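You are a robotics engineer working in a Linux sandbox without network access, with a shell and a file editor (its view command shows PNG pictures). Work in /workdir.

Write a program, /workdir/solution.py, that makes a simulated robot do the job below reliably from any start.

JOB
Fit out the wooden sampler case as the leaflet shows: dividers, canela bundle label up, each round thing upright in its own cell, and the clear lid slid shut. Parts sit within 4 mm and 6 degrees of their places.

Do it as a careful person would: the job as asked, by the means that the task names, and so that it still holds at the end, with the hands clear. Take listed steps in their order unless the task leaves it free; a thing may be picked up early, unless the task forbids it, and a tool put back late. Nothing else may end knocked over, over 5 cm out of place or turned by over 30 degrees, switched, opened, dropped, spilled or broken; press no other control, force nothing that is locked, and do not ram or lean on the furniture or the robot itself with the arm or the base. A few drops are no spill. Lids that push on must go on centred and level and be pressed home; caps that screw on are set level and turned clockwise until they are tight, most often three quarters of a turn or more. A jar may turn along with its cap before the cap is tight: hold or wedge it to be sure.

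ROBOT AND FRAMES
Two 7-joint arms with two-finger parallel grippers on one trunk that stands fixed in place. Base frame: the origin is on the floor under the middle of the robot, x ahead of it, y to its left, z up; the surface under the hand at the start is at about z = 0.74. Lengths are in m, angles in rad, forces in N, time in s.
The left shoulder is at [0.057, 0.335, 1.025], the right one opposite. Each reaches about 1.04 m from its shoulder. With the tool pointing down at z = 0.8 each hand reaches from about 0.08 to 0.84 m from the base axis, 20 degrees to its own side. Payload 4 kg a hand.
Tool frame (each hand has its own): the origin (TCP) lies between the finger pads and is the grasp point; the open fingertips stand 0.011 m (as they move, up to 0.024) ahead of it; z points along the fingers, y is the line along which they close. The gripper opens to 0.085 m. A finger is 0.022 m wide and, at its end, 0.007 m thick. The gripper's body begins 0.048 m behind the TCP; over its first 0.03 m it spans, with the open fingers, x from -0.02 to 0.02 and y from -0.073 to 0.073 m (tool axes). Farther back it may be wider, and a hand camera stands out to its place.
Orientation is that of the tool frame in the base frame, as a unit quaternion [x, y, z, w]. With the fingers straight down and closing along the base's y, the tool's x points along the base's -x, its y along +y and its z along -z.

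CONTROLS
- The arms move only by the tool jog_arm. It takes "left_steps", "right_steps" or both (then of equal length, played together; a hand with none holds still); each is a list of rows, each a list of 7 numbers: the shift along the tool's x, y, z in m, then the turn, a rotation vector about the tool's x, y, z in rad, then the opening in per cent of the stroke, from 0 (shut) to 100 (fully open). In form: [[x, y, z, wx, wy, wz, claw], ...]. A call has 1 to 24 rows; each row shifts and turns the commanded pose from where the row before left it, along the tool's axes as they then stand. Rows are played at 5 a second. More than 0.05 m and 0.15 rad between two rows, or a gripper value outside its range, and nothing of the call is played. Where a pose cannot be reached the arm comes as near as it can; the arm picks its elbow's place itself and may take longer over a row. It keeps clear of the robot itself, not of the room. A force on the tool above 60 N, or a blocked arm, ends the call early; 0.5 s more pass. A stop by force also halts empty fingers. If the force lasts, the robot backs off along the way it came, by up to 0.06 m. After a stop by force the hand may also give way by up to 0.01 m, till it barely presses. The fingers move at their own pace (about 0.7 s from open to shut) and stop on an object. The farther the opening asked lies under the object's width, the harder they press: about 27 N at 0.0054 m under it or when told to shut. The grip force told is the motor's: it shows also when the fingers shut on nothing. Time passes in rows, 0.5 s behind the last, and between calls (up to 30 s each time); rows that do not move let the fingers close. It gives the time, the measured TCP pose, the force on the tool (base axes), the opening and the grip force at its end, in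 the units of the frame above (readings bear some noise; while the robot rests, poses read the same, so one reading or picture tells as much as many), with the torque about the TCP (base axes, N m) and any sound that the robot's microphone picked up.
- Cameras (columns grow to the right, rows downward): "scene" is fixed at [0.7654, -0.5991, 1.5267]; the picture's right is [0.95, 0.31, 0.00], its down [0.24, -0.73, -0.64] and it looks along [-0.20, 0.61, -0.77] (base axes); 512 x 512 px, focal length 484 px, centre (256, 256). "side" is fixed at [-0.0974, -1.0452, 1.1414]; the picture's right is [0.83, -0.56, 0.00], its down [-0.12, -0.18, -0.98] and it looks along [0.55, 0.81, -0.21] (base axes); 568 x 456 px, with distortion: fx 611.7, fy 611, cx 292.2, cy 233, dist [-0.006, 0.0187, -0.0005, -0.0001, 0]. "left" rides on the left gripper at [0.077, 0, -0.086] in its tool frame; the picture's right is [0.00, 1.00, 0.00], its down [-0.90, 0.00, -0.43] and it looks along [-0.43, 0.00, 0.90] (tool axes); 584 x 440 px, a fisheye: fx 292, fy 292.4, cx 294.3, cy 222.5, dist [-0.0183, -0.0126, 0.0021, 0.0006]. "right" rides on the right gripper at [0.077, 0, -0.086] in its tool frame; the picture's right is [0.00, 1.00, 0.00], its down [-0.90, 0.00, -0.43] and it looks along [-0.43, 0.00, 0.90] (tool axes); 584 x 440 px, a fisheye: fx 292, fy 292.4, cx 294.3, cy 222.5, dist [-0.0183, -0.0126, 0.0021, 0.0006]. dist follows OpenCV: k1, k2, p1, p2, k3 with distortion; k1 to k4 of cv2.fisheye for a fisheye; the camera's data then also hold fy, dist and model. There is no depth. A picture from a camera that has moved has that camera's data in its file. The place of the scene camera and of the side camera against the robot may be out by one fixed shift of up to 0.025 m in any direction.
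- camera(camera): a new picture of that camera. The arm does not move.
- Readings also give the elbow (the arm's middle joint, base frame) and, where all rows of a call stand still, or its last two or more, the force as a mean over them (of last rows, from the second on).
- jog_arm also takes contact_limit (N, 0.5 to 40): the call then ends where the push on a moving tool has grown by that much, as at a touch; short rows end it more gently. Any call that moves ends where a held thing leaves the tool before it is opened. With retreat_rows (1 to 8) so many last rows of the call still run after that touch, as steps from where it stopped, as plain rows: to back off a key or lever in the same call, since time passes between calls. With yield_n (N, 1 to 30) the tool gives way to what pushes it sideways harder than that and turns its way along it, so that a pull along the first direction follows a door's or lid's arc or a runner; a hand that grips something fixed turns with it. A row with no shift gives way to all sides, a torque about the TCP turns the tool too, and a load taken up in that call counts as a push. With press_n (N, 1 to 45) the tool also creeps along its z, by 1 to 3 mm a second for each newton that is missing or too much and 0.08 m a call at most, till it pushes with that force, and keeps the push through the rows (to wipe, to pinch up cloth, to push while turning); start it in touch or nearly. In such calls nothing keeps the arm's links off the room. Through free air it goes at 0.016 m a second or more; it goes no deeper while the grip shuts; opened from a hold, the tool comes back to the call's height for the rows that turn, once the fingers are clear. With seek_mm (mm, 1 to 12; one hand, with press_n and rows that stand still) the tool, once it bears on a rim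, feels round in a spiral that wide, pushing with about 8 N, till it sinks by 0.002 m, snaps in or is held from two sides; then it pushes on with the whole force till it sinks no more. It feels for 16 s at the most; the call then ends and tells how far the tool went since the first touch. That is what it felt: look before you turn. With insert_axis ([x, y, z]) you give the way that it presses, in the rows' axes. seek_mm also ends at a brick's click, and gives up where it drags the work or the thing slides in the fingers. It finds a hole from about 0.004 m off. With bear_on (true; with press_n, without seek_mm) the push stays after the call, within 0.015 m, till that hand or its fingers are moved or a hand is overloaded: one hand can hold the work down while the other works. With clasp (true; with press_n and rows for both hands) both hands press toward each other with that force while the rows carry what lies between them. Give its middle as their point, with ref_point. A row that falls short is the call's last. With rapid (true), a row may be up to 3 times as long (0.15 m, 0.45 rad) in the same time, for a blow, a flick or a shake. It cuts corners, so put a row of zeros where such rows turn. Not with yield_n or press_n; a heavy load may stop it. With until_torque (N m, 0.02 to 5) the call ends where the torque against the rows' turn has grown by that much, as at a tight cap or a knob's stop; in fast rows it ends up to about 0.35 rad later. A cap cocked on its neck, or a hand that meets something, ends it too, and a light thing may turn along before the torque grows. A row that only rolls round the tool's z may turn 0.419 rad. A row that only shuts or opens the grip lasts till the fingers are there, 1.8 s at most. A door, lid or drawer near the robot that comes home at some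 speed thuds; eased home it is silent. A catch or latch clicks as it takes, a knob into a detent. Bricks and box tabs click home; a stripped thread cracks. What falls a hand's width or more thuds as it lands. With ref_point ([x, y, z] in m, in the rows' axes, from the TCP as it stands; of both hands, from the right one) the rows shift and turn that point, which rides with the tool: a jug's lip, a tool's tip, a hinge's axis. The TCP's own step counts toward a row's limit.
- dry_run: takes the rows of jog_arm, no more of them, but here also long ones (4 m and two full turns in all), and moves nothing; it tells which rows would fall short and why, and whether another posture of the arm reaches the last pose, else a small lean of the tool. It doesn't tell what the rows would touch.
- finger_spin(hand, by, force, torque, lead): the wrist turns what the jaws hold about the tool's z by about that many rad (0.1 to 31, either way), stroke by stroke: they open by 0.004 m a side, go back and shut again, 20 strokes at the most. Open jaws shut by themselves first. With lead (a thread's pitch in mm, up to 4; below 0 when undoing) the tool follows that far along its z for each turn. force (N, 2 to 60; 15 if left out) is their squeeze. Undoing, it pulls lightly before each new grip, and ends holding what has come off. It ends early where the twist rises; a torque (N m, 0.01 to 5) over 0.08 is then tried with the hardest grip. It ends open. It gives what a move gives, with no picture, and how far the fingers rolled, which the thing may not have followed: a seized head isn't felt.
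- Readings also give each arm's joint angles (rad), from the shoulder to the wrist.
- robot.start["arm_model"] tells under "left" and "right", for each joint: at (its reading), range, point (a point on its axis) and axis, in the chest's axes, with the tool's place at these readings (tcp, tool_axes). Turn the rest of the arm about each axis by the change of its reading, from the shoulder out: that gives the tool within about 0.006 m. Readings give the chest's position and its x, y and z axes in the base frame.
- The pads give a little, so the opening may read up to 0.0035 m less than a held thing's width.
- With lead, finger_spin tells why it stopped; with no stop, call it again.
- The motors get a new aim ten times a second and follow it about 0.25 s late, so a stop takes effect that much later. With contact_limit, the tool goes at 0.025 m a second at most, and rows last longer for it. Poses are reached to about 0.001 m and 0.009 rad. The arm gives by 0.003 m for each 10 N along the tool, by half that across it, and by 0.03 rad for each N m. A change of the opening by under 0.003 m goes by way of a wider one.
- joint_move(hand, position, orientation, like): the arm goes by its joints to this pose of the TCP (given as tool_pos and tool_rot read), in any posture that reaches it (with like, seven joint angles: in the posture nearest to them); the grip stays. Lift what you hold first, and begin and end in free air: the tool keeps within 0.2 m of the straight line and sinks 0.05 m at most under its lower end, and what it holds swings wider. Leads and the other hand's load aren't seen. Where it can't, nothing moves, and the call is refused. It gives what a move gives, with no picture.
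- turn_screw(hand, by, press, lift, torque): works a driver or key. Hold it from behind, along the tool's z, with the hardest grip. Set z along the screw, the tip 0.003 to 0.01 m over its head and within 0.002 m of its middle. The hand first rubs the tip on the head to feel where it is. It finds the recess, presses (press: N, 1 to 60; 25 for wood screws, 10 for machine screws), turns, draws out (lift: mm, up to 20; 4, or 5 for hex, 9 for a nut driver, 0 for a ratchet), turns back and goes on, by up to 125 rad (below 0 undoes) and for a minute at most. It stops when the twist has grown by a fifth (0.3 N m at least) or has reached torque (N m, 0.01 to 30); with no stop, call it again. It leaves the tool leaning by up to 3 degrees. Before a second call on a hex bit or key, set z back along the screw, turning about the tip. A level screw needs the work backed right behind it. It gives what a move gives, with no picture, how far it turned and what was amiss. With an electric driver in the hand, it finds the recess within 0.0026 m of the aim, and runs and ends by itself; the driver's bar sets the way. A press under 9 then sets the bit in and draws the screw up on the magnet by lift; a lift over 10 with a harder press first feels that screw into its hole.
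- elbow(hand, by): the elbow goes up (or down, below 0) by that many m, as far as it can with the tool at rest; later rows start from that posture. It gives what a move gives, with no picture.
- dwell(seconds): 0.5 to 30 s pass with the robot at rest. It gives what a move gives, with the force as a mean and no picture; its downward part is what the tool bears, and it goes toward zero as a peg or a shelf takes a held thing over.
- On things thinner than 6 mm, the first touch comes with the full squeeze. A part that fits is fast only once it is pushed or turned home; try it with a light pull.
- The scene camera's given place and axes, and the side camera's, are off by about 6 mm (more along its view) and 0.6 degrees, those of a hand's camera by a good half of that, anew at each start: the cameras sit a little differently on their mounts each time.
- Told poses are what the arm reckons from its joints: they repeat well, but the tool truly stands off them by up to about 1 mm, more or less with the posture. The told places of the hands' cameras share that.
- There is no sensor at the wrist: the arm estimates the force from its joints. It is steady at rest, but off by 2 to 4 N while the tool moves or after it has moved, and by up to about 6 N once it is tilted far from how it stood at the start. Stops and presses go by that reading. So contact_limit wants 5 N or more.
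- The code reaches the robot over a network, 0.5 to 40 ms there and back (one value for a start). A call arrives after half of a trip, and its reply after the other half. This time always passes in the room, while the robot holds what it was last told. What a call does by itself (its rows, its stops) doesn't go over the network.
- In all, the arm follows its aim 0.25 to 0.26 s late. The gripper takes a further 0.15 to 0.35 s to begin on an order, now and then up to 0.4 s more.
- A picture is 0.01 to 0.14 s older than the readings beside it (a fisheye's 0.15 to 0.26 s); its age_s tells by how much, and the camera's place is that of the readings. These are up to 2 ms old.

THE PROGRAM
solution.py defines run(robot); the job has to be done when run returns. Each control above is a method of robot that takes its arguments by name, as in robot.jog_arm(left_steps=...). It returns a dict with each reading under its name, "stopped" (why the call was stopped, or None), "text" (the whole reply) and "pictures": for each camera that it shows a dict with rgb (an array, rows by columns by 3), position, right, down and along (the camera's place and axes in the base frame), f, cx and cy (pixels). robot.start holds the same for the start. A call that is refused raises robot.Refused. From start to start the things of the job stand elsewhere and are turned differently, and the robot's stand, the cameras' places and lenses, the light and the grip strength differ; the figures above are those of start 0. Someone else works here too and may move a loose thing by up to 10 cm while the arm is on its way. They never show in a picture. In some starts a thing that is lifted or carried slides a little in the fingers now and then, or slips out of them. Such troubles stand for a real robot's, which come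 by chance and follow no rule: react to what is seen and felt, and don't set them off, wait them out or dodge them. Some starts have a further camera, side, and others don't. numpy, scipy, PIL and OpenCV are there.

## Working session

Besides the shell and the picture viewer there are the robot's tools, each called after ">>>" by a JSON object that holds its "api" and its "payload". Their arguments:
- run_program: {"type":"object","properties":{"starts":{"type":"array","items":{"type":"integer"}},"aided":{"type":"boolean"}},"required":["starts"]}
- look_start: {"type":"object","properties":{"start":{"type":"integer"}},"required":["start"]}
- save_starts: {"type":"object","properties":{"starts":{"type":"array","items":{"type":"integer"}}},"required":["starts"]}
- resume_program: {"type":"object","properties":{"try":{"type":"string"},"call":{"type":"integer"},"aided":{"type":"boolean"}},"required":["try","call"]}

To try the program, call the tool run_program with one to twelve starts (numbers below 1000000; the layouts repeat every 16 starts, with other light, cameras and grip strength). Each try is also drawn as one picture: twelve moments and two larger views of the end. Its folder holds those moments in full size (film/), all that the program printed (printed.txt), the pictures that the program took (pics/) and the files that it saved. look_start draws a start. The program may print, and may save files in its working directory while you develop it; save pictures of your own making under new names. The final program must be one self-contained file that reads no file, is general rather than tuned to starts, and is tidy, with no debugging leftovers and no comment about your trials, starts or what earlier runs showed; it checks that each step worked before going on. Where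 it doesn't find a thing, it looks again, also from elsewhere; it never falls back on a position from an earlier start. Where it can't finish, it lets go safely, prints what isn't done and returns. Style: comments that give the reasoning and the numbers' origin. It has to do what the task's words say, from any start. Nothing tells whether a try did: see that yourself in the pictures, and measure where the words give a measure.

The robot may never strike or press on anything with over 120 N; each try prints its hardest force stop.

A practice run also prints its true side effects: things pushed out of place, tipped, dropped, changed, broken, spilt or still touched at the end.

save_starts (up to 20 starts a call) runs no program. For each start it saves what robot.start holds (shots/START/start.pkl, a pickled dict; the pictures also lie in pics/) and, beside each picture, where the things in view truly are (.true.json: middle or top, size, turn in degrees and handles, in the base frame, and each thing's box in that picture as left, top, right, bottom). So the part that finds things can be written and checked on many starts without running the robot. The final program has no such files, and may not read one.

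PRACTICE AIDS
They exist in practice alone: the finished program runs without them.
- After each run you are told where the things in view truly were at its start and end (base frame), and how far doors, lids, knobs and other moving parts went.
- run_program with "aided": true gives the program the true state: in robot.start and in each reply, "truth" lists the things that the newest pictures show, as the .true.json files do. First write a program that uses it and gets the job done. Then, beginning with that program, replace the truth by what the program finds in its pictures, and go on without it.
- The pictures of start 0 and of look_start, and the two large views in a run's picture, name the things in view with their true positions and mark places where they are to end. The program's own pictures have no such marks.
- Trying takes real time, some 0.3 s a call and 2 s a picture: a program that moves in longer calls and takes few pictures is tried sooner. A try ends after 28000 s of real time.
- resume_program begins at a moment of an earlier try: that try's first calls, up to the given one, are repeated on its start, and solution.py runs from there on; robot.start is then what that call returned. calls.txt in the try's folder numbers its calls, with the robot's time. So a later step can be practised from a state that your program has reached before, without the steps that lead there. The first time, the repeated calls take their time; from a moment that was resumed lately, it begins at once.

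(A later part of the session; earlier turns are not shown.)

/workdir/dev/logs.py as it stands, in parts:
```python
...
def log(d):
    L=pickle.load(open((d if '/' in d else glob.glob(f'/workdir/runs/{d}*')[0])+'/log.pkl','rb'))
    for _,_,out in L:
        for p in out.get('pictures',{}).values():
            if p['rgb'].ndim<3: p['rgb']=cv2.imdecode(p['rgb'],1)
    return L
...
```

```bash
cd /workdir && cat src/f_job.py
```

```text
# ---------------------------------------------------------------- the job

class Job:
    def __init__(self, robot):
        self.robot, self.room = robot, Room()
        self.right, self.left = self.room.arms = [Arm(robot, side, self.room) for side in ('right', 'left')]

    # ------------------------------------------------------------ looking

    def park(self, arm):
        if np.linalg.norm(arm.lack(arm.berth)[:3]) > 0.02:
            arm.travel(arm.berth)

    def engage(self, arm):
        self.park(self.left if arm is self.right else self.right)
        return arm

    def survey(self):
        """Pictures of the whole table from 0.3 m above it; each camera looks back under its hand."""
        views = []
        for arm, x, y, azimuth in ((self.right, 0.56, -0.2, 90), (self.left, 0.56, 0.28, -90),
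                                   (self.left, 0.55, 0.28, 0), (self.right, 0.58, -0.05, 0)):
            if len(views) == 3:
                self.engage(arm)
            arm.travel(hand_pose((x, y, 1.05), azimuth * DEG), claw=STROKE)
            arm.straighten()
            arm.run([], rest=2)
            views.append(arm.look())
        return views

    def take_stock(self):
        room = self.room
        views = [View(self.robot.start['pictures'][arm.side], arm.tool, arm.mount, fingers(STROKE)) for arm in room.arms]
        views += self.survey()
        room.map_table(views)
        group = [views, room.find(room.case, views)]
        calibrate([group], room.arms)
        room.case.pose = group[1]
        room.map_table(views)
        room.leaflet.pose = room.search(room.leaflet, views, np.arange(-99, -80, 1.5) * DEG)[1]
        room.holder.pose = room.find(room.holder, views)
        room.fill_holder(views)
        for part in (*room.pots, room.bundle, room.lid):
            part.pose = room.find(part, views)
        room.lid.pose = max((room.lid.pose @ pose(turn=a * UP) for a in (0, np.pi)),
                            key=lambda T: room.plate_contrast(views, T))
        self.study_case(group)

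    def vantage(self, thing, height, offsets, arms=None):
        """Bring a camera over one of the offsets (m, in the thing's frame) and take a picture."""
        options = [(arm, thing.pose @ hand_pose((*offset, height), azimuth) @ pose((-0.04, 0, 0)))
                   for arm in arms or self.room.arms for offset in offsets for azimuth in np.arange(12) * 30 * DEG]
        arm, T = min(options, key=lambda option: burden(*option, STROKE) + 0.5 * np.linalg.norm(option[0].lack(option[1])[:3]))
        self.engage(arm).travel(T, claw=STROKE)
        return arm.look()

    def study_case(self, group):
        """Close pictures by both hands: they tell the case's front from its back and calibrate the cameras."""
        room, case, ways = self.room, self.room.case, []
        for arm in room.arms:
            views = [self.vantage(case, 0.13, [(0, -0.06), (0, 0.06)], [arm])]
            self.watch(case, views[0])
            ways.append([(views, *room.refit(case, views, case.pose @ pose(turn=a * UP), case.slack(8 * MM, 3 * DEG), False))
                         for a in (0, np.pi)])
        print('case', np.round([[f[2] for f in w] for w in ways], 2).tolist())
        groups = [[views, T] for views, T, _ in max(zip(*ways), key=lambda fits: sum(f[2] for f in fits))]
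        group[1] = nearest(group[1], groups[0][1], np.pi)
        print('misfit', calibrate([group, *groups], room.arms))
        case.pose = groups[-1][1]

    def watch(self, thing, view):
        """Note where a thing stands now. Returns how far that is from where it was thought to be."""
        T, agree = self.room.refit(thing, [view], thing.pose, thing.slack(8 * MM, 4 * DEG), thing is not self.room.case)
        note('watch', thing, T, agree)
        if agree < 0.6:
            T = self.room.find(thing, [view]) if thing.face else None
            if T is None:
                raise Setback(f'the {thing.name} is not where it was')
        moved = np.linalg.norm(apply(T, thing.shape.skin) - apply(thing.pose, thing.shape.skin), axis=1).max()
        self.room.put(thing, T)
        return moved

    def check_load(self, arm, view):
        """Measure whether the load has slid along the pads. Returns how far."""
        part = arm.load
        if arm.opening < part.hold.width - 3.5 * MM:
            raise Setback(f'the {part.name} has slipped out')
        seen = part.pose @ arm.bias
        same, still = fit([view], part.marks, seen, freedoms(x=0.3 * MM, z=0.3 * MM), part.colour)
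        T, agree = fit([view], part.marks, seen, freedoms(x=4 * MM, z=11 * MM), part.colour)
        T = T @ inv(arm.bias)
        note('load%.2f' % still, part, T, agree)
        slid = np.linalg.norm(T[:3, 3] - part.pose[:3, 3])
        if slid < 2.5 * MM or agree < still + 0.1:
            return 0.0
        part.pose, arm.grasp = T, inv(arm.tool) @ T
        return slid

    # ------------------------------------------------------------ taking and setting down

    def fetch(self, part, placing=True):
        hold = part.hold
        for _ in range(4):
            way = choose(self.room, part, placing)
            if way is None:
                raise Setback(f'no hand can reach the {part.name}')
            arm = self.engage(way.arm)
            arm.travel(lifted(way.pick(part), hold.depth + 25 * MM), claw=hold.width + SPARE)
            if self.watch(part, arm.look()) < 10 * MM:
                break
        goal = way.pick(part)
        arm.settle(lifted(goal, hold.depth + 4 * MM))
        if arm.descend(goal) > 2 * MM:
            raise Setback(f'the fingers met something above the {part.name}')
        arm.grip(0)
        if not hold.width - 3.5 * MM < arm.opening < hold.width + 2 * MM:
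            raise Setback(f'the {part.name} is not in the fingers')
        # The pads centre the part and square it; along them it stays where it stood.
        arm.load, arm.grasp = part, inv(way.grip)
        arm.grasp[[0, 2], 3] = (inv(arm.tool) @ part.pose)[[0, 2], 3]
        arm.rise(3 * MM, rest=2)
        seen, agree = fit([arm.look()], part.marks, part.pose, freedoms(x=2 * MM, z=2 * MM), part.colour)
        note('bias', part, seen, agree)
        arm.bias = inv(part.pose) @ seen
        arm.rise(17 * MM)
        return way

    def over(self, arm, spot, foot):
        """The tool pose that holds the load over a spot in the case's frame, its foot so high over the table."""
        return lifted(self.room.case.pose @ spot, foot - spot[2, 3]) @ inv(arm.grasp)

    def hover(self, arm, spot, foot):
        """Hold the load over a spot, until a picture finds the case and the load where they were."""
        for _ in range(4):
            arm.settle(self.over(arm, spot, foot))
            view = arm.look()
            if self.watch(self.room.case, view) + self.check_load(arm, view) < 3 * MM:
                return arm.settle(self.over(arm, spot, foot))
        raise Setback(f'the case or the {arm.load.name} does not hold still')

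    def carry(self, arm, spot):
        arm.travel(self.over(arm, spot, 75 * MM))
        self.hover(arm, spot, 75 * MM)

    def sink(self, arm, spot, foot):
        if arm.descend(self.over(arm, spot, foot)) > 2 * MM:
            raise Setback(f'the {arm.load.name} met something on its way into the case')

    def let_go(self, arm, T):
        part = arm.load
        arm.grip(part.hold.width + 2.5 * MM)
        arm.load, part.pose = None, T

    def withdraw(self, arm):
        arm.move(arm.above(arm.aim, 0.065), rest=2, pace=0.3)

    def put_down(self, arm, path=()):
        """Stand the load on a free place of the mat."""
        spot = free_spot(arm, path)
        arm.travel(lifted(spot, 40 * MM) @ inv(arm.grasp))
        arm.descend(spot @ inv(arm.grasp))
        self.let_go(arm, spot)
        self.withdraw(arm)

    def rub(self, arm, down, radius):
        """Circle the hand, pressed down by so much, so that what it bears on finds its notch."""
        base = arm.aim
        ring = [pose((r * np.cos(a), r * np.sin(a), -down)) @ base
                for a, r in zip(np.arange(20) * np.pi / 4, np.minimum(np.linspace(0.5, 1.5, 20), 1) * radius)]
        arm.run([*ring, lifted(base, -down), base])

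    def bed(self, arm, goal):
        """Press down to the goal, rubbing where it sticks. Returns how far above it the tool stays."""
        for radius in (1.5 * MM, 2.5 * MM, None):
            # The arm gives 0.3 mm a newton, so 3 mm beyond the goal make a firm touch.
            arm.descend(lifted(goal, -3 * MM), limit=8, pace=0.07)
            high = -arm.lack(goal)[2]
            note('bed', self.room.case, self.room.case.pose, high / MM)
            if high < 2.5 * MM or not radius:
                return high
            self.rub(arm, 2 * MM, radius)

    # ------------------------------------------------------------ the steps of the leaflet

    def set_bundle(self, way):
        """The fingers need room behind the bundle, so it is set down short and pushed to the back."""
        arm, spot, case, bundle = way.arm, way.spot, self.room.case, self.room.bundle
        self.carry(arm, spot)
        self.sink(arm, spot, 33 * MM)
        self.hover(arm, spot, 33 * MM)
        arm.descend(self.over(arm, spot, spot[2, 3]))
        self.let_go(arm, lifted(case.pose @ spot, FLOOR - spot[2, 3]))
        self.withdraw(arm)

        def tool(y):
            # The open fingers' edges, 11 mm from the TCP, bear on its face, 14.5 mm from its middle.
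            return case.pose @ hand_pose((0, y - 25.5 * MM, 12 * MM + fingertip(STROKE)), azimuth)

        costs = []
        for azimuth in (np.pi / 2, -np.pi / 2):
            costs.append((burden(arm, tool(bundle.place[1, 3]), STROKE, bundle), azimuth))
        azimuth = min(costs)[1]
        arm.travel(lifted(tool(spot[1, 3] - 7 * MM), 0.055), claw=STROKE)
        self.watch(case, arm.look())
        arm.settle(lifted(tool(spot[1, 3] - 7 * MM), 0.055))
        arm.descend(tool(spot[1, 3] - 7 * MM))
        arm.move(arm.onward(arm.lack(tool(bundle.place[1, 3]))), pace=0.05, rest=1)
        arm.move(tool(bundle.place[1, 3] - 5 * MM))
        bundle.pose = case.pose @ nearest(bundle.place, spot, np.pi)
        self.withdraw(arm)

    def set_long(self, way):
        """It is only 1 mm shorter than the case is wide, so it goes in askew and centres itself as it is squared."""
        arm, spot, case, part = way.arm, way.spot, self.room.case, way.arm.load
        askew = min((spot @ pose(turn=a * DEG * UP) for a in (15, -15)),
                    key=lambda T: burden(arm, self.over(arm, T, 43 * MM), part.hold.width, part))
        self.carry(arm, askew)
        self.sink(arm, askew, 43 * MM)        # 3 mm above the bundle, 3 mm below the groove
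        arm.move(arm.onward(arm.lack(self.over(arm, spot, 43 * MM)) * (0, 0, 0, 0, 0, 1)), pace=0.25)
        self.sink(arm, spot, 31 * MM)
        self.hover(arm, spot, 31 * MM)
        place = case.pose @ nearest(part.place, spot, np.pi)
        if spot[2, 3] < RIB_TOP:
            self.bed(arm, self.over(arm, spot, FLOOR))
            self.let_go(arm, place)
        else:
            # There is no room for a finger between it and the bundle: it slides down between the pads.
            self.let_go(arm, place)
            self.rub(arm, 0, 2.5 * MM)
            self.tamp(arm, part, way.grip)
        self.withdraw(arm)

    def tamp(self, arm, part, grip):
        """Press a divider home with the shut fingertips, which also tells how high it stands."""
        # 3.5 mm to the front, so that the rear finger clears the bundle.
        place = self.room.case.pose @ pose((0, -3.5 * MM, 0)) @ inv(self.room.case.pose) @ part.pose
        goal = lifted(place @ grip, part.hold.depth)
        arm.rise(arm.lack(goal)[2] + 28 * MM)
        arm.move(lifted(goal, 28 * MM), claw=0, rest=2)
        arm.settle(lifted(goal, 28 * MM))
        return self.bed(arm, goal)

    def set_short(self, way):
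        """It has 1 mm of play between the front wall and the plain divider, so it goes down along the wall."""
        arm, spot, case, part = way.arm, way.spot, self.room.case, way.arm.load
        clear = pose((0, 4 * MM, 0)) @ spot
        self.carry(arm, clear)
        self.sink(arm, clear, 34 * MM)
        self.hover(arm, clear, 34 * MM)
        arm.settle(self.over(arm, pose((0, -1 * MM, 0)) @ spot, 34 * MM), pace=0.05)
        self.bed(arm, self.over(arm, spot, FLOOR))
        self.let_go(arm, case.pose @ spot)
        self.withdraw(arm)

    def set_pot(self, way):
        arm, spot = way.arm, way.spot
        self.carry(arm, spot)
        self.sink(arm, spot, 33 * MM)
        self.hover(arm, spot, 33 * MM)
        arm.descend(self.over(arm, spot, spot[2, 3]))
        self.let_go(arm, lifted(self.room.case.pose @ spot, FLOOR - spot[2, 3]))
        self.withdraw(arm)

    def set_lid(self, way):
        arm, spot, case, lid = way.arm, way.spot, self.room.case, self.room.lid
        # Over its shut place the camera has the whole case in view.
        self.carry(arm, pose((0, 0.8 * LID_TRAVEL, 0)) @ spot)
        arm.move(self.over(arm, spot, 62 * MM), rest=2, pace=0.5)
        self.check_load(arm, arm.look())
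        arm.settle(self.over(arm, spot, 62 * MM))
        arm.descend(self.over(arm, spot, LEDGE + 0.3 * MM))
        self.check_load(arm, arm.look())
        arm.settle(self.over(arm, spot, LEDGE + 0.3 * MM))
        for stretch in (25 * MM, 50 * MM, 60 * MM, 14 * MM, 4 * MM):
            short = arm.press(case.pose[:3, 1] * stretch)
            view = arm.look()
            note('pushed', lid, lid.pose, short / MM)
            self.watch(case, view)
            self.check_load(arm, view)
        self.let_go(arm, case.pose @ lid.place)
        self.withdraw(arm)

    def drag_case(self, end):
        """One pull by the rim; the case stays on the table, so nothing in it can fall."""
        room, case = self.room, self.room.case
        plan = best_drag(room, end)
        if plan is None:
            raise Setback('no hand can move the case')
        arm, grip = plan
        self.engage(arm).travel(lifted(case.pose @ grip, 45 * MM), claw=9 * MM + SPARE)
        arm.straighten()
        arm.run([], rest=2)
        if self.watch(case, arm.look()) > 15 * MM:
            return
        arm.settle(lifted(case.pose @ grip, 16 * MM))
        if arm.descend(case.pose @ grip) > 2 * MM:
            raise Setback('the fingers met something above the rim of the case')
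        arm.grip(0)
        held = inv(case.pose) @ arm.aim
        arm.run([T @ held for T in glide(case.pose, end, pace=0.2)], rest=1)
        note('dragged', case, end, arm.opening / MM)
        room.put(case, end)
        arm.grip(9 * MM + SPARE)
        arm.rise(45 * MM, rest=2)
        self.watch(case, arm.look())

    def move_case(self, site):
        """Shift the case to the site, then turn it there, a quarter turn at most for each grip."""
        case = self.room.case
        path = between(case.pose, site)
        for pot in in_the_way(self.room, path):
            self.put_down(self.fetch(pot, placing=False).arm, path)
        for _ in range(8):
            turn = wrap(yaw_of(site) - yaw_of(case.pose))
            if np.linalg.norm(site[:2, 3] - case.pose[:2, 3]) > 12 * MM:
                self.drag_case(flat(*site[:2, 3], yaw_of(case.pose)))
            elif abs(turn) > 6 * DEG:
                self.drag_case(flat(*site[:2, 3], yaw_of(case.pose) + turn / np.ceil(abs(turn) / (95 * DEG))))
            else:
                return

    def install(self, part):
        room = self.room
        way = choose(room, part)
        if way is None or way.cost > COMFORT:
            site = better_site(room, part, way.cost if way else np.inf)
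            print(part.name, way and round(way.cost, 1), 'site', site is not None and np.round([*site[:2, 3], yaw_of(site) / DEG], 2))
            if site is not None:
                self.move_case(site)
        step = (self.set_bundle if part is room.bundle else self.set_lid if part is room.lid else
                self.set_pot if part in room.pots else self.set_long if part in room.dividers[:2] else self.set_short)
        way = self.fetch(part)
        step(way)
        view = way.arm.look()
        self.watch(room.case, view)
        try:
            self.watch(part, view)
        except Setback as e:
            print(e)


def note(what, thing, T, value):
    pass


def run(robot):
    job = Job(robot)
    job.take_stock()
    for part in job.room.parts:
        job.install(part)
    for arm in job.room.arms:
        job.park(arm)
```

```bash
cd /workdir && for f in notes rec logs replay show calls plan fake rooms m_lid; do echo "### $f"; cat dev/$f.py; done
```

```text
### notes
NAMES={'case':'wooden sampler case','canela bundle':'canela bar bundle','copal tin':'copal resin tin','mirra tin':'mirra resin tin','rosa tin':'rosa resin tin','champa tub':'champa cone tub','pino tub':'pino cone tub','clay burner':'clay cone burner','lid':'clear sliding lid','left short divider':'short divider','right short divider':'short divider'}
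NOTES=[]
_init=Job.__init__
def _keep(s,robot):
    global JOB
    JOB=s; _init(s,robot)
Job.__init__=_keep
def note(what,thing,T,value):
    d=twist_of(inv(thing.pose)@T)*[1e3,1e3,1e3,1/DEG,1/DEG,1/DEG]
    line='%3d %-8s %-12s %.3f d[%s]'%(len(REC.log)-1,what,thing.name[:12],value,' '.join('%5.1f'%x for x in d))
    ts=[t for t in REC.log[-1][2].get('truth') or [] if t['name']==NAMES.get(thing.name,thing.name)]
    if ts and what not in('bed','pushed'):
        c=apply(T,thing.shape.middle); t=min(ts,key=lambda t:np.linalg.norm(t['centre']-c))
        e=(c-t['centre'])@T[:3,:3]*1e3; line+=' err[%5.1f %5.1f %5.1f] yaw %4.0f tilt %s'%(*e,wrap(yaw_of(T)/DEG-t['yaw'],90),t['tilt'])
    NOTES.append(line)
    open('notes.txt','a').write(line+'\n')

_install=Job.install
def install(s,part):
    _install(s,part)
    tr=[x for x in REC.log if x[2].get('truth')][-1][2]['truth']
    cs=[t for t in tr if t['name']==NAMES['case']]; ts=[t for t in tr if t['name']==NAMES.get(part.name,part.name)]
    if cs and ts:
        C=s.room.case.pose.copy(); C[:2,3]=cs[0]['centre'][:2]; want=apply(part.place,part.shape.middle)
        e,t=min(((apply(inv(C),t['centre'])-want,t) for t in ts),key=lambda x:np.linalg.norm(x[0]))
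        line='    == %-12s off %s tilt %s t %.0f'%(part.name[:12],np.round(e*1e3,1),t['tilt'],REC.t)
        open('notes.txt','a').write(line+'\n')
        if np.abs(e).max()>.003 or t['tilt']>3: print(line)
Job.install=install
### rec
import pickle, traceback
np.set_printoptions(precision=3, suppress=True, linewidth=170)
class Rec:
    def __init__(s, robot):
        s.r=robot; s.start=robot.start; s.Refused=robot.Refused; s.log=[('start',None,robot.start)]; s.t=0
    def __getattr__(s,name):
        def call(**kw):
            out=getattr(s.r,name)(**kw); s.log.append((name,kw,out)); s.t=out.get('t',s.t); return out
        return call
_run=run
def run(robot):
    global REC
    REC=Rec(robot)
    try: _run(REC)
    except Exception: print(traceback.format_exc()[-700:])
    finally:
        for _,_,out in REC.log:
            for p in out.get('pictures',{}).values(): p['rgb']=cv2.imencode('.png',np.asarray(p['rgb']))[1]
        pickle.dump(REC.log,open('log.pkl','wb'))
        print('calls',len(REC.log),'t',REC.t)
### logs
import sys,glob,pickle
sys.path.insert(0,'/workdir/dev')
import numpy as np, cv2
from fake import lib
from scipy.spatial.transform import Rotation as Rot
np.set_printoptions(precision=3,suppress=True,linewidth=170)
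G=lib(); globals().update({k:v for k,v in G.items() if not k.startswith('__')})
def log(d):
    L=pickle.load(open((d if '/' in d else glob.glob(f'/workdir/runs/{d}*')[0])+'/log.pkl','rb'))
    for _,_,out in L:
        for p in out.get('pictures',{}).values():
            if p['rgb'].ndim<3: p['rgb']=cv2.imdecode(p['rgb'],1)
    return L
class A0:
    def __init__(s): s.mount=np.zeros(6)
ARMS={'right':A0(),'left':A0()}
def views(L,start=True):
    """[(call number, side, View)] with .truth and .opening"""
    out=[]; st=None
    for a in ARMS.values(): a.mount=np.zeros(6)
    for i,(n,kw,r) in enumerate(L):
        if 'left_tool_pos' in r: st=r
        for h,p in r.get('pictures',{}).items():
            if h in('left','right') and (start or i):
                v=View(p,pose(st[h+'_tool_pos'],Rot.from_quat(st[h+'_tool_rot']).as_rotvec()),ARMS[h].mount,fingers(st[h+'_opening']+MM)); v.opening=st[h+'_opening']; v.truth=r.get('truth'); v.side=h; v.n=i
                out.append(v)
    return out
def truths(L):
    T={}
    for n,kw,r in L:
        k=0
        for t in r.get('truth') or []:
            T.setdefault(t['name'],[]).append(t)
    return T
def bgr(v,g=0.7): return np.clip(255*(v.rgb[...,::-1]/255)**g,0,255).astype(np.uint8)
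def dots(im,v,shape,T,scale=1,col=(255,0,255),covers=()):
    o=Outline(v,shape,T,covers)
    for p in o.pixels: cv2.circle(im,tuple(np.int32(((p+.5)*scale-.5)*16)),10,col,-1,cv2.LINE_AA,4)
def tile(ims,cols,f='/tmp/m.png',scale=1):
    h=max(i.shape[0] for i in ims); w=max(i.shape[1] for i in ims)
    ims=[cv2.copyMakeBorder(i,0,h-i.shape[0],0,w-i.shape[1],0) for i in ims]; ims+=[ims[0]*0]*(-len(ims)%cols)
    im=np.vstack([np.hstack(ims[k:k+cols]) for k in range(0,len(ims),cols)])
    cv2.imwrite(f,cv2.resize(im,None,fx=scale,fy=scale,interpolation=cv2.INTER_AREA) if scale!=1 else im)
### replay
"""Feeds a logged try's replies to the code that ran it (or to the present source)."""
from logs import *
class End(BaseException): pass
class Replay:
    class Refused(Exception): pass
    def __init__(s,L,until=10**9): s.L=L; s.start=L[0][2]; s.log=L[:1]; s.until=until
    def __getattr__(s,name):
        def call(**kw):
            i=len(s.log)
            if i>=len(s.L) or i>s.until: raise End('end of log')
            if s.L[i][0]!=name: raise End(f'diverged at {i}: {name} vs {s.L[i][0]}')
            s.log.append(s.L[i]); return s.L[i][2]
        return call
def replay(run,until=10**9,hook=None,current=False):
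    import os
    d=glob.glob(f'/workdir/runs/{run}*')[0]; os.chdir('/tmp')
    if current: g=lib('/workdir/dev/notes.py'); g['_run']=g['run']
    else: g={'__name__':'sol'}; exec(compile(open(d+'/solution.py').read(),d+'/solution.py','exec'),g)
    g['REC']=r=Replay(log(d),until)
    if hook: hook(g)
    try: g['_run'](r)
    except End as e: print(e)
    except g["Setback"] as e: print("Setback",e)
    return g
### show
"""show.py RUN call call ... : the hand pictures of these calls"""
from logs import *
L=log(sys.argv[1]); V={v.n:v for v in views(L,False)}; ims=[]
for n in map(int,sys.argv[2:]):
    v=V[min(V,key=lambda k:abs(k-n))]; im=bgr(v); cv2.putText(im,str(v.n),(4,20),0,.7,(0,255,255),2); ims.append(im)
tile(ims,min(3,len(ims)) if len(ims)!=4 else 2)
### calls
"""calls.py RUN from to : readings of the moving arm"""
from logs import *
L=log(sys.argv[1]); a,b=map(int,sys.argv[2:4]); h='left'; name=sys.argv[4] if len(sys.argv)>4 else None
for i in range(a,min(b+1,len(L))):
    n,kw,r=L[i]
    if n=='jog_arm': h='left' if 'left_steps' in kw else 'right'
    if n=='camera':
        print(i,'camera',kw['camera'],[(t['centre'],t['yaw'],t['tilt']) for t in r.get('truth') or [] if name and name in t['name']]); continue
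    T=pose(r[h+'_tool_pos'],Rot.from_quat(r[h+'_tool_rot']).as_rotvec()); rows=np.array(kw.get(h+'_steps',[[0]*7]))
    print(i,n[:3],h[0],len(rows),'t%.1f'%r['t'],np.round((T[:3,3]-(0,0,TABLE))*1e3,1),'az%.2f'%(azimuth_of(T)/DEG),np.round(T[:2,2]/DEG,2),'F',np.round(r[h+'_ft_force'],1),'w%.1f'%(r[h+'_opening']*1e3),'cmd',np.round(rows[:,:3].sum(0)*1e3,1),r['stopped'] or '', r['text'][r['text'].find('sound'):][:60] if 'sound' in r['text'] else '')
### plan
from rooms import *
from fake import Fake
import time
for k in map(int,sys.argv[1:]):
    R=fill(Room(),k); f=Fake(ROOMS[k]['start'],G); R.arms=[Arm(f,s,R) for s in('right','left')]
    out=[]; t0=time.time()
    for p in R.parts:
        w=choose(R,p)
        if w is None or w.cost>COMFORT:
            t=time.time(); site=better_site(R,p,w.cost if w else np.inf)
            out.append('[%s %.1f -> %s %.0fs]'%(p.name[:5],w.cost if w else np.inf,None if site is None else np.round([*(site[:2,3]-R.case.pose[:2,3])*100,wrap(yaw_of(site)-yaw_of(R.case.pose))/DEG]).astype(int),time.time()-t))
            if site is not None:
                path=between(R.case.pose,site)
                for q in in_the_way(R,path):
                    w=choose(R,q,False); a=w.arm; a.load=q; a.grasp=inv(w.grip); q.pose=q.pose@w.turn; old=q.pose; q.pose=free_spot(a,path); a.load=None; out.append('aside %s %.2f'%(q.name[:4],np.linalg.norm((old-q.pose)[:2,3])))
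                mid=flat(*site[:2,3],yaw_of(R.case.pose)); turn=wrap(yaw_of(site)-yaw_of(mid)); n=int(np.ceil(abs(turn)/(95*DEG)))
                for T in [mid]+[mid@pose(turn=turn*(i+1)/n*UP) for i in range(n)]:
                    d=best_drag(R,T); out.append('D'+(d[0].side[0] if d else 'XXX')); R.put(R.case,T)
            w=choose(R,p)
        out.append('%s%.1f'%(w.arm.side[0],w.cost) if w else 'XXX')
        p.pose=R.case.pose@p.place
    print(k,' '.join(out),'%.0fs'%(time.time()-t0),flush=True)
### fake
"""A kinematics-only stand-in for the robot, for catching errors offline."""
import sys,pickle,numpy as np
from scipy.spatial.transform import Rotation as Rot
def lib(*extra):
    import glob
    g={'__name__':'sol'}; 
    for f in sorted(glob.glob('/workdir/src/*.py'))+list(extra): exec(compile(open(f).read(),f,'exec'),g)
    return g
class Fake:
    class Refused(Exception): pass
    def __init__(s,start,g):
        s.start=start; s.g=g; s.st={k:v for k,v in start.items() if k not in('pictures',)}; s.ch={h:g['Chain'](start,h) for h in('left','right')}; s.t=0
    def T(s,h): return s.g['pose'](s.st[h+'_tool_pos'],Rot.from_quat(s.st[h+'_tool_rot']).as_rotvec())
    def put(s,h,T,q):
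        s.st[h+'_tool_pos']=T[:3,3]; s.st[h+'_tool_rot']=Rot.from_matrix(T[:3,:3]).as_quat(); s.st[h+'_joint angles']=q
    def jog_arm(s,**kw):
        for h in('left','right'):
            for r in kw.get(h+'_steps',[]):
                assert np.linalg.norm(r[:3])<=0.05 and np.linalg.norm(r[3:6])<=0.15,r
                T=s.T(h)@s.g['nudge'](r[:6]); q=s.ch[h].solve(T,s.st[h+'_joint angles']); assert q is not None; s.put(h,T,q); s.t+=.2; s.st[h+'_opening']=r[6]*.00085
        s.t+=.5; s.st['t']=s.t; return dict(s.st)
    def joint_move(s,hand,position,orientation,like):
        s.put(hand,s.g['pose'](position,Rot.from_quat(orientation).as_rotvec()),like); return dict(s.st)
    def camera(s,camera): return {'pictures':s.start['pictures']}
if __name__=='__main__':
    np.set_printoptions(precision=3,suppress=True,linewidth=170)
    g=lib(sys.argv[1])
    for n in map(int,sys.argv[2:]):
        r=Fake(pickle.load(open(f'/workdir/shots/{n}/start.pkl','rb')),g); g['run'](r); print(n,'t',r.t)
### rooms
"""Rooms as the survey logs give them (cached), for offline planning tests."""
from logs import *
import os
def survey_room(k):
    d=glob.glob(f'/workdir/runs/00[78]_start{32+k}')[0]
    L=log(d); T=truths(L); V=views(L); R=Room(); arms=list(ARMS.values())
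    R.map_table(V)
    for th in [R.case,R.leaflet,R.holder,*R.pots,R.bundle,R.lid]:
        if th is R.leaflet: th.pose=R.search(th,V,np.arange(-99,-80,1.5)*DEG)[1]; continue
        th.pose=R.find(th,V)
        if th is R.case: g=[[V,th.pose]]; calibrate(g,arms); th.pose=g[0][1]; R.map_table(V)
        if th is R.holder: R.fill_holder(V)
    R.case.pose=nearest(R.case.pose,flat(0,0,T['wooden sampler case'][0]['yaw']*DEG),np.pi)
    R.lid.pose=nearest(R.lid.pose,flat(0,0,T['clear sliding lid'][0]['yaw']*DEG),np.pi)
    return dict(area=R.area,poses=[t.pose for t in R.things],start={k:v for k,v in L[0][2].items() if k!='pictures'})
if not os.path.exists('/workdir/dev/rooms.pkl'): pickle.dump([survey_room(k) for k in range(16)],open('/workdir/dev/rooms.pkl','wb'))
ROOMS=pickle.load(open('/workdir/dev/rooms.pkl','rb'))
def fill(R,k):
    R.area=ROOMS[k]['area']; far,left=R.area[[1,3]]/MM
    R.walls.shape=Shape([box(0,1500,left,1200,0,900),box(far,1500,-1200,1200,0,900)],step=500)
    for t,T in zip(R.things,ROOMS[k]['poses']): t.pose=T.copy()
    return R
def draw(R,label='',s=380,extra=()):
    im=np.full((int(.85*s),int(1.25*s),3),255,np.uint8)
    P=lambda p:np.int32(np.stack([(0.65-np.asarray(p)[...,1])*s,(1.1-np.asarray(p)[...,0])*s],-1))
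    a=R.area; cv2.rectangle(im,tuple(P((a[0],a[2]))),tuple(P((a[1],a[3]))),(200,235,200),-1)
    for y in(-.335,.335): cv2.circle(im,tuple(P((.057,y))),int(.72*s),(200,200,200),1)
    for t in R.things[1:]:
        if t.pose is None: continue
        for part in t.shape.parts: cv2.polylines(im,[cv2.convexHull(P(apply(t.pose,part)))],True,(0,0,0) if t is not R.lid else (255,0,0),1)
    cv2.arrowedLine(im,tuple(P(R.case.pose[:3,3])),tuple(P(apply(R.case.pose,(0,-.235,0)))),(0,0,255),1)
    for T in extra:
        for part in CASE.parts[:1]: cv2.polylines(im,[cv2.convexHull(P(apply(T,part)))],True,(255,0,255),1)
        cv2.arrowedLine(im,tuple(P(T[:3,3])),tuple(P(apply(T,(0,-.235,0)))),(255,0,255),1)
    cv2.putText(im,str(label),(4,18),0,.6,(0,0,0),2)
    return im
if __name__=='__main__':
    tile([draw(fill(Room(),k),k) for k in range(16)],4)
    for k in range(16): R=fill(Room(),k); print(k,R.area,R.case.pose[:2,3],round(yaw_of(R.case.pose)/DEG),R.leaflet.pose[:2,3])
### m_lid
def run(robot):
    job=Job(robot); job.take_stock(); room=job.room; lid,case=room.lid,room.case
    way=job.fetch(lid); arm=way.arm
    print(arm.side, way.cost)
    def goal(y,rise): return lifted(case.pose@pose((0,y,0))@way.spot,rise)@inv(arm.grasp)
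    for y,rise in ((0.1,0.06),(0.05,0.06),(0,0.06)):
        arm.travel(goal(y,rise)); v=arm.look(); job.watch(case,v); job.check_load(arm,v)
    arm.settle(goal(0,0.015)); v=arm.look(); job.check_load(arm,v)
    print('down',arm.descend(goal(0,0.0007)),arm.force); arm.look()
    for d in (0.015,0.03,0.05,0.04,0.011,0.003):
        print('push',d,arm.press(case.pose[:3,1]*d,pace=0.1),arm.force); arm.look()
    job.let_go(arm,case.pose@lid.place); arm.rise(0.04,rest=2); arm.look()
```

```bash
cd /workdir && ls runs | tail -12 && ls runs/016_start54 && tail -12 runs/016_start54/notes.txt && cd dev && python3 -c "
from logs import *
L=log('016_start54'); print(len(L))
print(L[-1][2]['text'][:1500])
print(L[-1][2].keys())
" && python3 calls.py 016_start54 215 260 burner
```

```text
010_start55
011_start55
012_start55
013_start55
014_start51
014_start55
015_start51
015_start55
016_start51
016_start54
016_start55
016_start60
calls.txt
film
film.png
log.pkl
notes.txt
pics
printed.txt
solution.py
    == rosa tin     off [-0.7 -0.3 -0.5] tilt 0 t 414
243 watch    champa tub   0.925 d[  0.2   0.5   0.0   0.0   0.0   0.0] err[ -0.2  -0.4   0.5] yaw  -22 tilt 0
248 bias     champa tub   0.857 d[ -2.1   0.0  -0.8   0.0   0.0   0.0] err[ -2.3   0.1  -1.5] yaw   38 tilt 0
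254 watch    case         0.984 d[  0.7  -0.0   0.0   0.0   0.0   0.0] err[  0.9  -0.5   0.0] yaw    0 tilt 0
254 load0.82 champa tub   0.863 d[ -1.8   0.0  -1.1   0.0   0.0   0.0] err[ -1.9  -0.5  -1.0] yaw   39 tilt 0
257 watch    case         0.984 d[ -0.2   0.1   0.0   0.0   0.0  -0.1] err[  0.7  -0.4   0.0] yaw    0 tilt 0
257 load0.71 champa tub   0.745 d[ -1.8   0.0  -1.0   0.0   0.0   0.0] err[ -1.6  -0.6  -0.7] yaw   39 tilt 0
261 watch    case         0.984 d[ -0.1  -0.1   0.0   0.0   0.0  -0.1] err[  0.6  -0.5   0.0] yaw    0 tilt 0
261 watch    champa tub   1.000 d[  0.2  -0.7   0.0   0.0   0.0   0.0] err[  0.1  -0.6   0.5] yaw   39 tilt 0
    == champa tub   off [ 1.5  0.1 -0.5] tilt 0 t 466
263 watch    clay burner  1.000 d[ -0.1  -0.5   0.0   0.0   0.0   0.0] err[ -0.1  -0.7   0.0] yaw   13 tilt 0
268 bias     clay burner  0.879 d[ -0.9   0.0  -0.9   0.0   0.0   0.0] err[  0.2  -0.1  -0.9] yaw   13 tilt 0
271
t: 486.5
left_tool_pos: [0.5646, 0.0279, 0.8615]
left_tool_rot: [0.926, -0.376, -0.001, 0.0]
left_ft_force: [-2.5, 0.4, 0.3]
left_moment: [-0.02, -0.27, 0.16]
left_opening: 0.0
left_grip_force: 17.1
left_joint angles: [0.398, 0.843, -0.283, 1.208, 0.234, 1.124, 0.08]
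left_elbow: [0.3509, 0.2139, 1.3058]
right_tool_pos: [0.3609, -0.5599, 1.0505]
right_tool_rot: [1.0, 0.0, 0.001, 0.0]
right_ft_force: [0.2, 0.9, 0.0]
right_moment: [-0.08, -0.12, 0.0]
right_opening: 0.0403
right_grip_force: 0.2
right_joint angles: [-0.452, 0.175, 0.248, 1.656, -0.045, 1.316, 0.705]
right_elbow: [0.125, -0.368, 1.4392]
left joints allow a turn about the tool's z of: [3.316, -3.84]
chest position: [-0.0001, -0.0001, 1.0249]
chest axes: [[1.0, -0.0001, 0.0001], [0.0001, 1.0, 0.0001], [-0.0001, -0.0001, 1.0]]
stopped in row 13 (left hand): the held thing left the tool; the commanded pose is now the measured one
dict_keys(['stopped', 'text', 't', 'left_tool_pos', 'left_tool_rot', 'left_ft_force', 'left_moment', 'left_opening', 'left_grip_force', 'left_joint angles', 'left_elbow', 'right_tool_pos', 'right_tool_rot', 'right_ft_force', 'right_moment', 'right_opening', 'right_grip_force', 'right_joint angles', 'right_elbow', "left joints allow a turn about the tool's z of", 'chest position', 'chest axes', 'stopped in row 13 (left hand)', 'truth', 'pictures'])
215 jog l 3 t377.8 [611.6  -1.   79.2] az-34.19 [ 0.04 -0.25] F [-0.6 -0.9 -0.8] w37.9 cmd [ 0.  0. -1.]  
216 camera left [([0.617, 0.149, 0.755], 77.0, 0)]
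217 jog l 9 t380.2 [611.6  -0.8  54.6] az-34.19 [-0.07 -0.22] F [-1.3 -0.8 -0.5] w37.9 cmd [-0.  -0.  24.4]  
218 jog l 1 t381.9 [611.7  -0.9  54.7] az-34.19 [ 0.04 -0.25] F [-1.1 -0.9  0.1] w40.3 cmd [0. 0. 0.]  
219 jog l 7 t383.8 [611.6  -0.8  88.6] az-34.19 [ 0.04 -0.25] F [-0.7 -1.  -0.7] w40.3 cmd [  0.    0.  -33.5]  
220 camera left [([0.617, 0.149, 0.755], 77.0, 0)]
221 jog l 12 t389.2 [513.  196.4  80.5] az-15.06 [-0.24 -0.08] F [-1.   0.5  0.7] w54.5 cmd [-174.7 -132.4    8.2]  
222 camera left [([0.617, 0.149, 0.755], 77.0, 0)]
223 jog l 6 t390.9 [513.6 196.3  59.7] az-15.06 [-0.24 -0.08] F [-1.2  0.7  0.7] w54.5 cmd [ 0.  -0.  20.6]  
224 jog l 3 t392.1 [512.8 196.5  60. ] az-15.06 [-0.24 -0.08] F [-1.2  0.7 -0.1] w54.5 cmd [-0.6  0.2  0. ]  
225 jog l 7 t394.0 [512.8 196.6  45.7] az-15.06 [-0.24 -0.08] F [-2.6  0.3 -0.8] w54.5 cmd [ 0.  -0.  14.1]  
226 jog l 1 t395.8 [512.8 196.6  46. ] az-15.06 [-0.24 -0.08] F [-2.8  0.3  0.1] w37.9 cmd [0. 0. 0.]  
227 jog l 3 t396.9 [512.8 196.7  48.3] az-15.06 [-0.24 -0.08] F [-3.3  0.  -1.3] w37.9 cmd [-0.  0. -3.]  
228 camera left [([0.617, 0.149, 0.755], 77.0, 0)]
229 jog l 4 t398.2 [513.2 196.4  65.5] az-15.06 [-0.24 -0.08] F [-1.9 -1.  -1.9] w37.9 cmd [ -0.   0. -17.]  
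230 jog l 15 t401.8 [606.5 -63.5 120. ] az-56.62 [0.11 0.2 ] F [-1.3 -0.6 -0.1] w37.9 cmd [215.6 162.2 -55. ]  
231 jog l 3 t402.9 [606.6 -63.2 121.3] az-56.46 [0.11 0.2 ] F [-1.3 -0.3 -0.2] w37.9 cmd [-0. -0. -1.]  
232 camera left [([0.617, 0.149, 0.755], 77.0, 0)]
233 jog l 13 t406.1 [606.9 -63.4  78.9] az-56.46 [0.11 0.2 ] F [-0.1  0.3  0. ] w37.9 cmd [ 0.   0.  42.3]  
234 jog l 3 t407.2 [607.1 -62.4  78.7] az-56.46 [0.11 0.2 ] F [-0.6 -0.1 -0.3] w37.9 cmd [-0.5 -0.3  0. ]  
235 camera left [([0.617, 0.149, 0.755], 77.0, 0)]
236 jog l 3 t408.5 [606.1 -62.3  78.8] az-56.46 [0.11 0.2 ] F [-0.6 -0.2  0. ] w37.9 cmd [-0.4  0.6 -0. ]  
237 jog l 9 t410.8 [605.3 -62.   54.4] az-56.46 [0.11 0.2 ] F [-1.9  0.7  0.6] w37.9 cmd [ 0.   0.  24.3]  
238 jog l 1 t411.9 [606.4 -62.5  54.5] az-56.46 [0.11 0.2 ] F [-1.6  0.7  0.8] w40.3 cmd [0. 0. 0.]  
239 jog l 7 t413.8 [606.2 -62.1  88.8] az-56.46 [0.11 0.2 ] F [-1.6  0.1 -0.3] w40.3 cmd [ -0.   -0.  -34.2]  
240 camera left [([0.617, 0.149, 0.755], 77.0, 0)]
241 jog l 24 t430.8 [606.2 -62.5  99.1] az111.82 [  6.09 -15.07] F [-1.7  0.4 -1.5] w52.3 cmd [ -0.  -0. -10.]  
242 jog l 22 t435.7 [858.9 289.2  87.2] az149.88 [17.09 -9.86] F [-1.   0.   0.1] w52.3 cmd [-37.5 431.5  26.2]  
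243 camera left [([0.617, 0.149, 0.755], 77.0, 0)]
244 jog l 6 t437.5 [860.2 289.2  66.7] az149.90 [17.12 -9.75] F [-1.7  0.5 -0.1] w52.3 cmd [ 6.3  0.5 19.8]  
245 jog l 8 t439.6 [860.4 289.7  48.9] az149.90 [17.12 -9.75] F [-1.4  0.9  0.3] w52.3 cmd [ 6.2 -0.  17.1]  
246 jog l 1 t440.9 [860.3 289.7  49. ] az149.88 [17.09 -9.86] F [-1.4  0.9  0.5] w36.0 cmd [0. 0. 0.]  
247 jog l 3 t442.0 [860.6 289.6  50.8] az149.88 [17.09 -9.86] F [-1.3  1.3 -0.3] w36.0 cmd [-1.   0.  -2.8]  
248 camera left [([0.617, 0.149, 0.755], 77.0, 0)]
249 jog l 4 t443.3 [860.2 289.4  68.6] az149.88 [17.09 -9.86] F [-0.5  0.8 -0.4] w36.0 cmd [ -5.8   0.  -16. ]  
250 jog l 24 t448.9 [565.4  60.4 123.6] az88.93 [ -0.34 -19.47] F [-2.   0.7 -0.4] w36.0 cmd [ 114.5 -345.1 -101. ]  
251 jog l 20 t453.4 [565.2  60.6 124.1] az-41.00 [-14.96  12.83] F [-3.  -0.7 -0.1] w36.0 cmd [0. 0. 0.]  
252 jog l 3 t454.5 [565.4  61.5 123.8] az-41.47 [-14.9   12.88] F [-2.8 -0.8 -0.4] w36.0 cmd [-0.5 -0.7  0.2]  
253 jog l 3 t455.6 [564.4  61.7 123.7] az-41.47 [-14.9   12.88] F [-2.4 -0.6 -0.9] w36.0 cmd [-0.5  0.5  0.2]  
254 camera left [([0.617, 0.149, 0.755], 77.0, 0)]
255 jog l 3 t456.9 [564.   60.9 123.6] az-41.47 [-14.9   12.88] F [-2.3 -0.8 -1.1] w36.0 cmd [ 0.6  0.7 -0.2]  
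256 jog l 13 t460.0 [564.5  60.5  81.8] az-41.47 [-14.9   12.88] F [-2.3 -0.5  0.8] w36.0 cmd [14.2 -0.  39.1]  
257 camera left [([0.617, 0.149, 0.755], 77.0, 0)]
258 jog l 9 t462.4 [564.4  60.4  58.1] az-41.47 [-14.9   12.88] F [-2.6 -1.   2.4] w36.0 cmd [ 8.3 -0.  22.8]  
259 jog l 1 t463.7 [564.4  60.4  58.2] az-41.47 [-14.9   12.88] F [-2.6 -0.5  2.2] w38.4 cmd [0. 0. 0.]  
260 jog l 7 t465.6 [564.6  60.5  91.4] az-41.47 [-14.9   12.88] F [-2.6 -1.   0.7] w38.4 cmd [-11.4   0.  -31.3]  
```

View /workdir/start0/pics/000_scene.png

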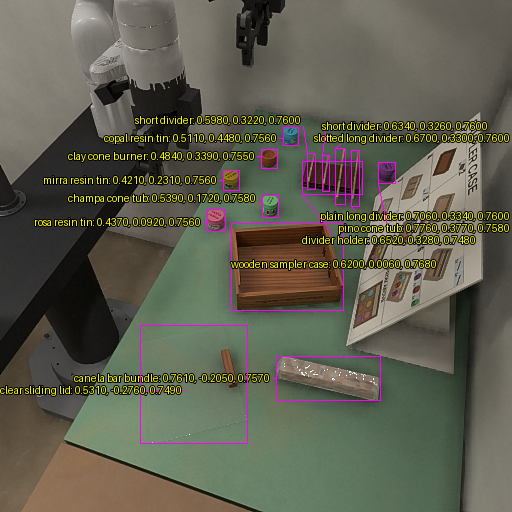

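```bash
cd /workdir/dev && python3 calls.py 016_start54 261 271 burner; cat ../runs/016_start54/printed.txt | tail -20; python3 -c "
from logs import *
L=log('016_start54')
print(L[-1][2]['pictures'].keys(), L[-1][2]['truth'])
print(L[-1][1])
"; ls ../runs/016_start54/film; python3 calls.py 016_start51 20 40 canela
```

```text
261 camera left [([0.617, 0.149, 0.755], 77.0, 0)]
262 jog l 14 t475.6 [617.  148.5  77.1] az-89.84 [ 0.08 -0.08] F [ 0.  -1.3 -0.2] w56.4 cmd [-54.2 -84.7  22.5]  
263 camera left [([0.617, 0.149, 0.755], 77.0, 0)]
264 jog l 6 t477.4 [617.3 148.2  57. ] az-89.84 [ 0.08 -0.08] F [-0.3 -1.8  0.5] w56.4 cmd [-0.   0.  20.5]  
265 jog l 6 t479.1 [617.2 148.4  45.7] az-89.84 [ 0.08 -0.08] F [-0.6 -0.6  0. ] w56.4 cmd [-0.   0.  11.4]  
266 jog l 1 t480.9 [617.1 148.5  45.7] az-89.84 [ 0.08 -0.08] F [-0.6 -0.9  0.1] w38.9 cmd [0. 0. 0.]  
267 jog l 3 t482.0 [617.9 148.2  48.7] az-89.84 [ 0.08 -0.08] F [-1.2 -0.6 -0.9] w38.9 cmd [ 0. -0. -3.]  
268 camera left [([0.618, 0.149, 0.758], 77.0, 0)]
269 jog l 4 t483.3 [617.4 148.4  66. ] az-89.84 [ 0.24 -0.08] F [-1.7 -0.1 -2. ] w38.9 cmd [  0.  -0. -17.]  
270 jog l 16 t486.5 [564.6  27.9 121.5] az-44.20 [-0.11  0.04] F [-2.5  0.4  0.3] w0.0 cmd [100.7 113.6 -55. ] stopped in row 13 (left hand): the held thing left the tool; the commanded pose is now the measured one 
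ll
    _install(s,part)
    ~~~~~~~~^^^^^^^^
  File "solution.py", line 1460, in install
    step(way)
    ~~~~^^^^^
  File "solution.py", line 1384, in set_pot
    self.carry(arm, spot)
    ~~~~~~~~~~^^^^^^^^^^^
  File "solution.py", line 1269, in carry
    arm.travel(self.over(arm, spot, 75 * MM))
    ~~~~~~~~~~^^^^^^^^^^^^^^^^^^^^^^^^^^^^^^^
  File "solution.py", line 691, in travel
    self.run(poses, claw, rest=2)
    ~~~~~~~~^^^^^^^^^^^^^^^^^^^^^
  File "solution.py", line 579, in run
    raise Setback(f'the {self.side} arm stopped: {stop}')
<run_path>.Setback: the left arm stopped: stopped in row 13 (left hand): the held thing left the tool; the commanded pose is now the measured one

calls 271 t 486.5
dict_keys([]) [{'name': 'wooden sampler case', 'centre': [0.603, 0.001, 0.768], 'size': [0.204, 0.168, 0.056], 'yaw': -94.0, 'tilt': 0, 'foot_top_z': [0.74, 0.796]}, {'name': 'plain long divider', 'centre': [0.64, -0.002, 0.758], 'size': [0.185, 0.004, 0.024], 'yaw': -94.0, 'tilt': 0, 'foot_top_z': [0.746, 0.77]}, {'name': 'slotted long divider', 'centre': [0.583, 0.002, 0.758], 'size': [0.185, 0.004, 0.024], 'yaw': -94.0, 'tilt': 0, 'foot_top_z': [0.746, 0.77]}, {'name': 'short divider', 'centre': [0.585, 0.033, 0.758], 'size': [0.109, 0.004, 0.024], 'yaw': -4.0, 'tilt': 1, 'foot_top_z': [0.746, 0.77]}, {'name': 'short divider', 'centre': [0.58, -0.03, 0.758], 'size': [0.109, 0.004, 0.024], 'yaw': -4.0, 'tilt': 0, 'foot_top_z': [0.746, 0.77]}, {'name': 'copal resin tin', 'centre': [0.616, 0.064, 0.762], 'size': [0.038, 0.038, 0.033], 'yaw': -151.0, 'tilt': 0, 'foot_top_z': [0.746, 0.779]}, {'name': 'mirra resin tin', 'centre': [0.611, 0.0, 0.762], 'size': [0.038, 0.038, 0.033], 'yaw': -31.0, 'tilt': 0, 'foot_top_z': [0.746, 0.779]}, {'name': 'rosa resin tin', 'centre':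 [0.607, -0.062, 0.762], 'size': [0.038, 0.038, 0.033], 'yaw': -41.0, 'tilt': 0, 'foot_top_z': [0.746, 0.779]}, {'name': 'champa cone tub', 'centre': [0.559, 0.066, 0.764], 'size': [0.036, 0.036, 0.037], 'yaw': 10.0, 'tilt': 0, 'foot_top_z': [0.746, 0.783]}, {'name': 'clay cone burner', 'centre': [0.548, 0.008, 0.766], 'size': [0.04, 0.04, 0.03], 'yaw': 176.0, 'tilt': 90, 'foot_top_z': [0.738, 0.794]}, {'name': 'pino cone tub', 'centre': [0.549, 0.317, 0.758], 'size': [0.036, 0.036, 0.037], 'yaw': -123.0, 'tilt': 0, 'foot_top_z': [0.74, 0.777]}, {'name': 'canela bar bundle', 'centre': [0.663, -0.003, 0.763], 'size': [0.029, 0.175, 0.034], 'yaw': -4.0, 'tilt': 0, 'foot_top_z': [0.746, 0.78]}, {'name': 'clear sliding lid', 'centre': [0.557, -0.26, 0.749], 'size': [0.192, 0.158, 0.018], 'yaw': -169.0, 'tilt': 0, 'foot_top_z': [0.74, 0.758]}, {'name': 'divider holder', 'centre': [0.667, 0.256, 0.748], 'size': [0.08, 0.14, 0.017], 'yaw': -92.0, 'tilt': 0, 'foot_top_z': [0.74, 0.757]}, {'name': 'leaflet', 'centre': [0.934, 0.013, 0.873], 'size': [0.42, 0.193, 0.265], 'yaw': -90.0, 'tilt': 0, 'foot_top_z': [0.74, 1.005]}, {'name': 'rosa bar bundle', 'centre': [0.563, -0.737, 0.753], 'size': [0.034, 0.175, 0.025], 'yaw': -90.0, 'tilt': 0, 'foot_top_z': [0.74, 0.765]}]
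{'left_steps': [[3.9e-06, -3.9e-06, -0.0091749, 0.0, 0.0, 0.0, 0.0], [7.8e-06, -7.8e-06, -0.0183498, 0.0, 0.0, 0.0, 0.0], [7.8e-06, -7.8e-06, -0.0183498, 0.0, 0.0, 0.0, 0.0], [3.9e-06, -3.9e-06, -0.0091749, 0.0, 0.0, 0.0, 0.0], [0.006033, 0.002635, 1.9e-06, -7e-07, -3.46e-05, -0.0407275, 0.0], [0.0118415, 0.005757, 3.5e-06, -3.6e-06, -6.7e-05, -0.081455, 0.0], [0.0170007, 0.0100521, 4.1e-06, -1.08e-05, -9.51e-05, -0.1221825, 0.0], [0.0156489, 0.0120492, 2.6e-06, -1.73e-05, -8.86e-05, -0.1221825, 0.0], [0.0140637, 0.0138666, 1.5e-06, -2.38e-05, -8.21e-05, -0.1221825, 0.0], [0.0122688, 0.0154773, 8e-07, -3.03e-05, -7.57e-05, -0.1221825, 0.0], [0.010291, 0.0168572, 4e-07, -3.67e-05, -6.92e-05, -0.1221825, 0.0], [0.0081597, 0.0179858, 4e-07, -4.32e-05, -6.27e-05, -0.1221825, 0.0], [0.0039379, 0.0125641, 5e-07, -3.24e-05, -3.82e-05, -0.081455, 0.0], [0.0014513, 0.0064214, 4e-07, -1.73e-05, -1.8e-05, -0.0407275, 0.0], [0.0, 0.0, 0.0, 0.0, 0.0, 0.0, 0.0], [0.0, 0.0, 0.0, 0.0, 0.0, 0.0, 0.0]]}
00_0s.png
01_24s.png
02_60s.png
03_80s.png
04_106s.png
05_133s.png
06_169s.png
07_215s.png
08_267s.png
09_322s.png
10_402s.png
11_486s.png
20 camera right [([0.631, -0.226, 0.757], 177.0, 0)]
21 jog r 17 t41.3 [ 359.9 -560.2  309. ] az-0.11 [-0.11  0.11] F [ 0.2 -1.   0.4] w85.3 cmd [-359.5  394.8 -180. ]  
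22 jog l 13 t44.5 [469.4  38.7 129.8] az-33.94 [ 0.22 -0.07] F [-0.7 -0.2 -1.1] w85.3 cmd [154.7 306.2 180. ]  
23 camera left [([0.631, -0.226, 0.757], 177.0, 0)]
24 jog l 13 t48.5 [400.1 380.8 309.8] az0.11 [ 0.11 -0.11] F [-1.  -1.4 -0.9] w85.3 cmd [-172.4 -296.7 -180.1]  
25 jog r 18 t52.7 [ 632.5 -224.2   83.2] az86.76 [0.25 0.07] F [ 0.7 -0.4  0.2] w45.2 cmd [385.5 -75.  226.8]  
26 camera right [([0.631, -0.226, 0.757], 177.0, 0)]
27 jog r 6 t54.6 [ 632.1 -226.5   61.6] az86.76 [0.25 0.07] F [ 2.2 -0.3  0. ] w45.2 cmd [-1.9  0.1 21.4]  
28 jog r 9 t56.9 [ 632.4 -226.2   36.8] az86.76 [0.25 0.07] F [ 1.8 -0.6  1. ] w45.2 cmd [-0.  -0.  24.8]  
29 jog r 1 t58.8 [ 632.5 -226.2   37.1] az86.76 [0.25 0.07] F [ 1.9 -0.3  0.7] w28.8 cmd [0. 0. 0.]  
30 jog r 3 t59.9 [ 632.3 -226.3   39.1] az86.76 [0.25 0.07] F [ 0.9 -0.5 -0.6] w28.8 cmd [ 0.  0. -3.]  
31 camera right [([0.632, -0.227, 0.759], 177.0, 0)]
32 jog r 4 t61.4 [ 631.8 -226.5   57. ] az86.76 [0.25 0.07] F [ 1.4  0.3 -2.5] w28.8 cmd [  0.   0. -17.]  
33 jog r 14 t63.8 [ 615.8 -101.1  112.7] az87.00 [0.01 0.49] F [-0.7  1.6  0.7] w0.0 cmd [233.1 -44.9 -55.4] stopped in row 10 (right hand): the held thing left the tool; the commanded pose is now the measured one 
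```

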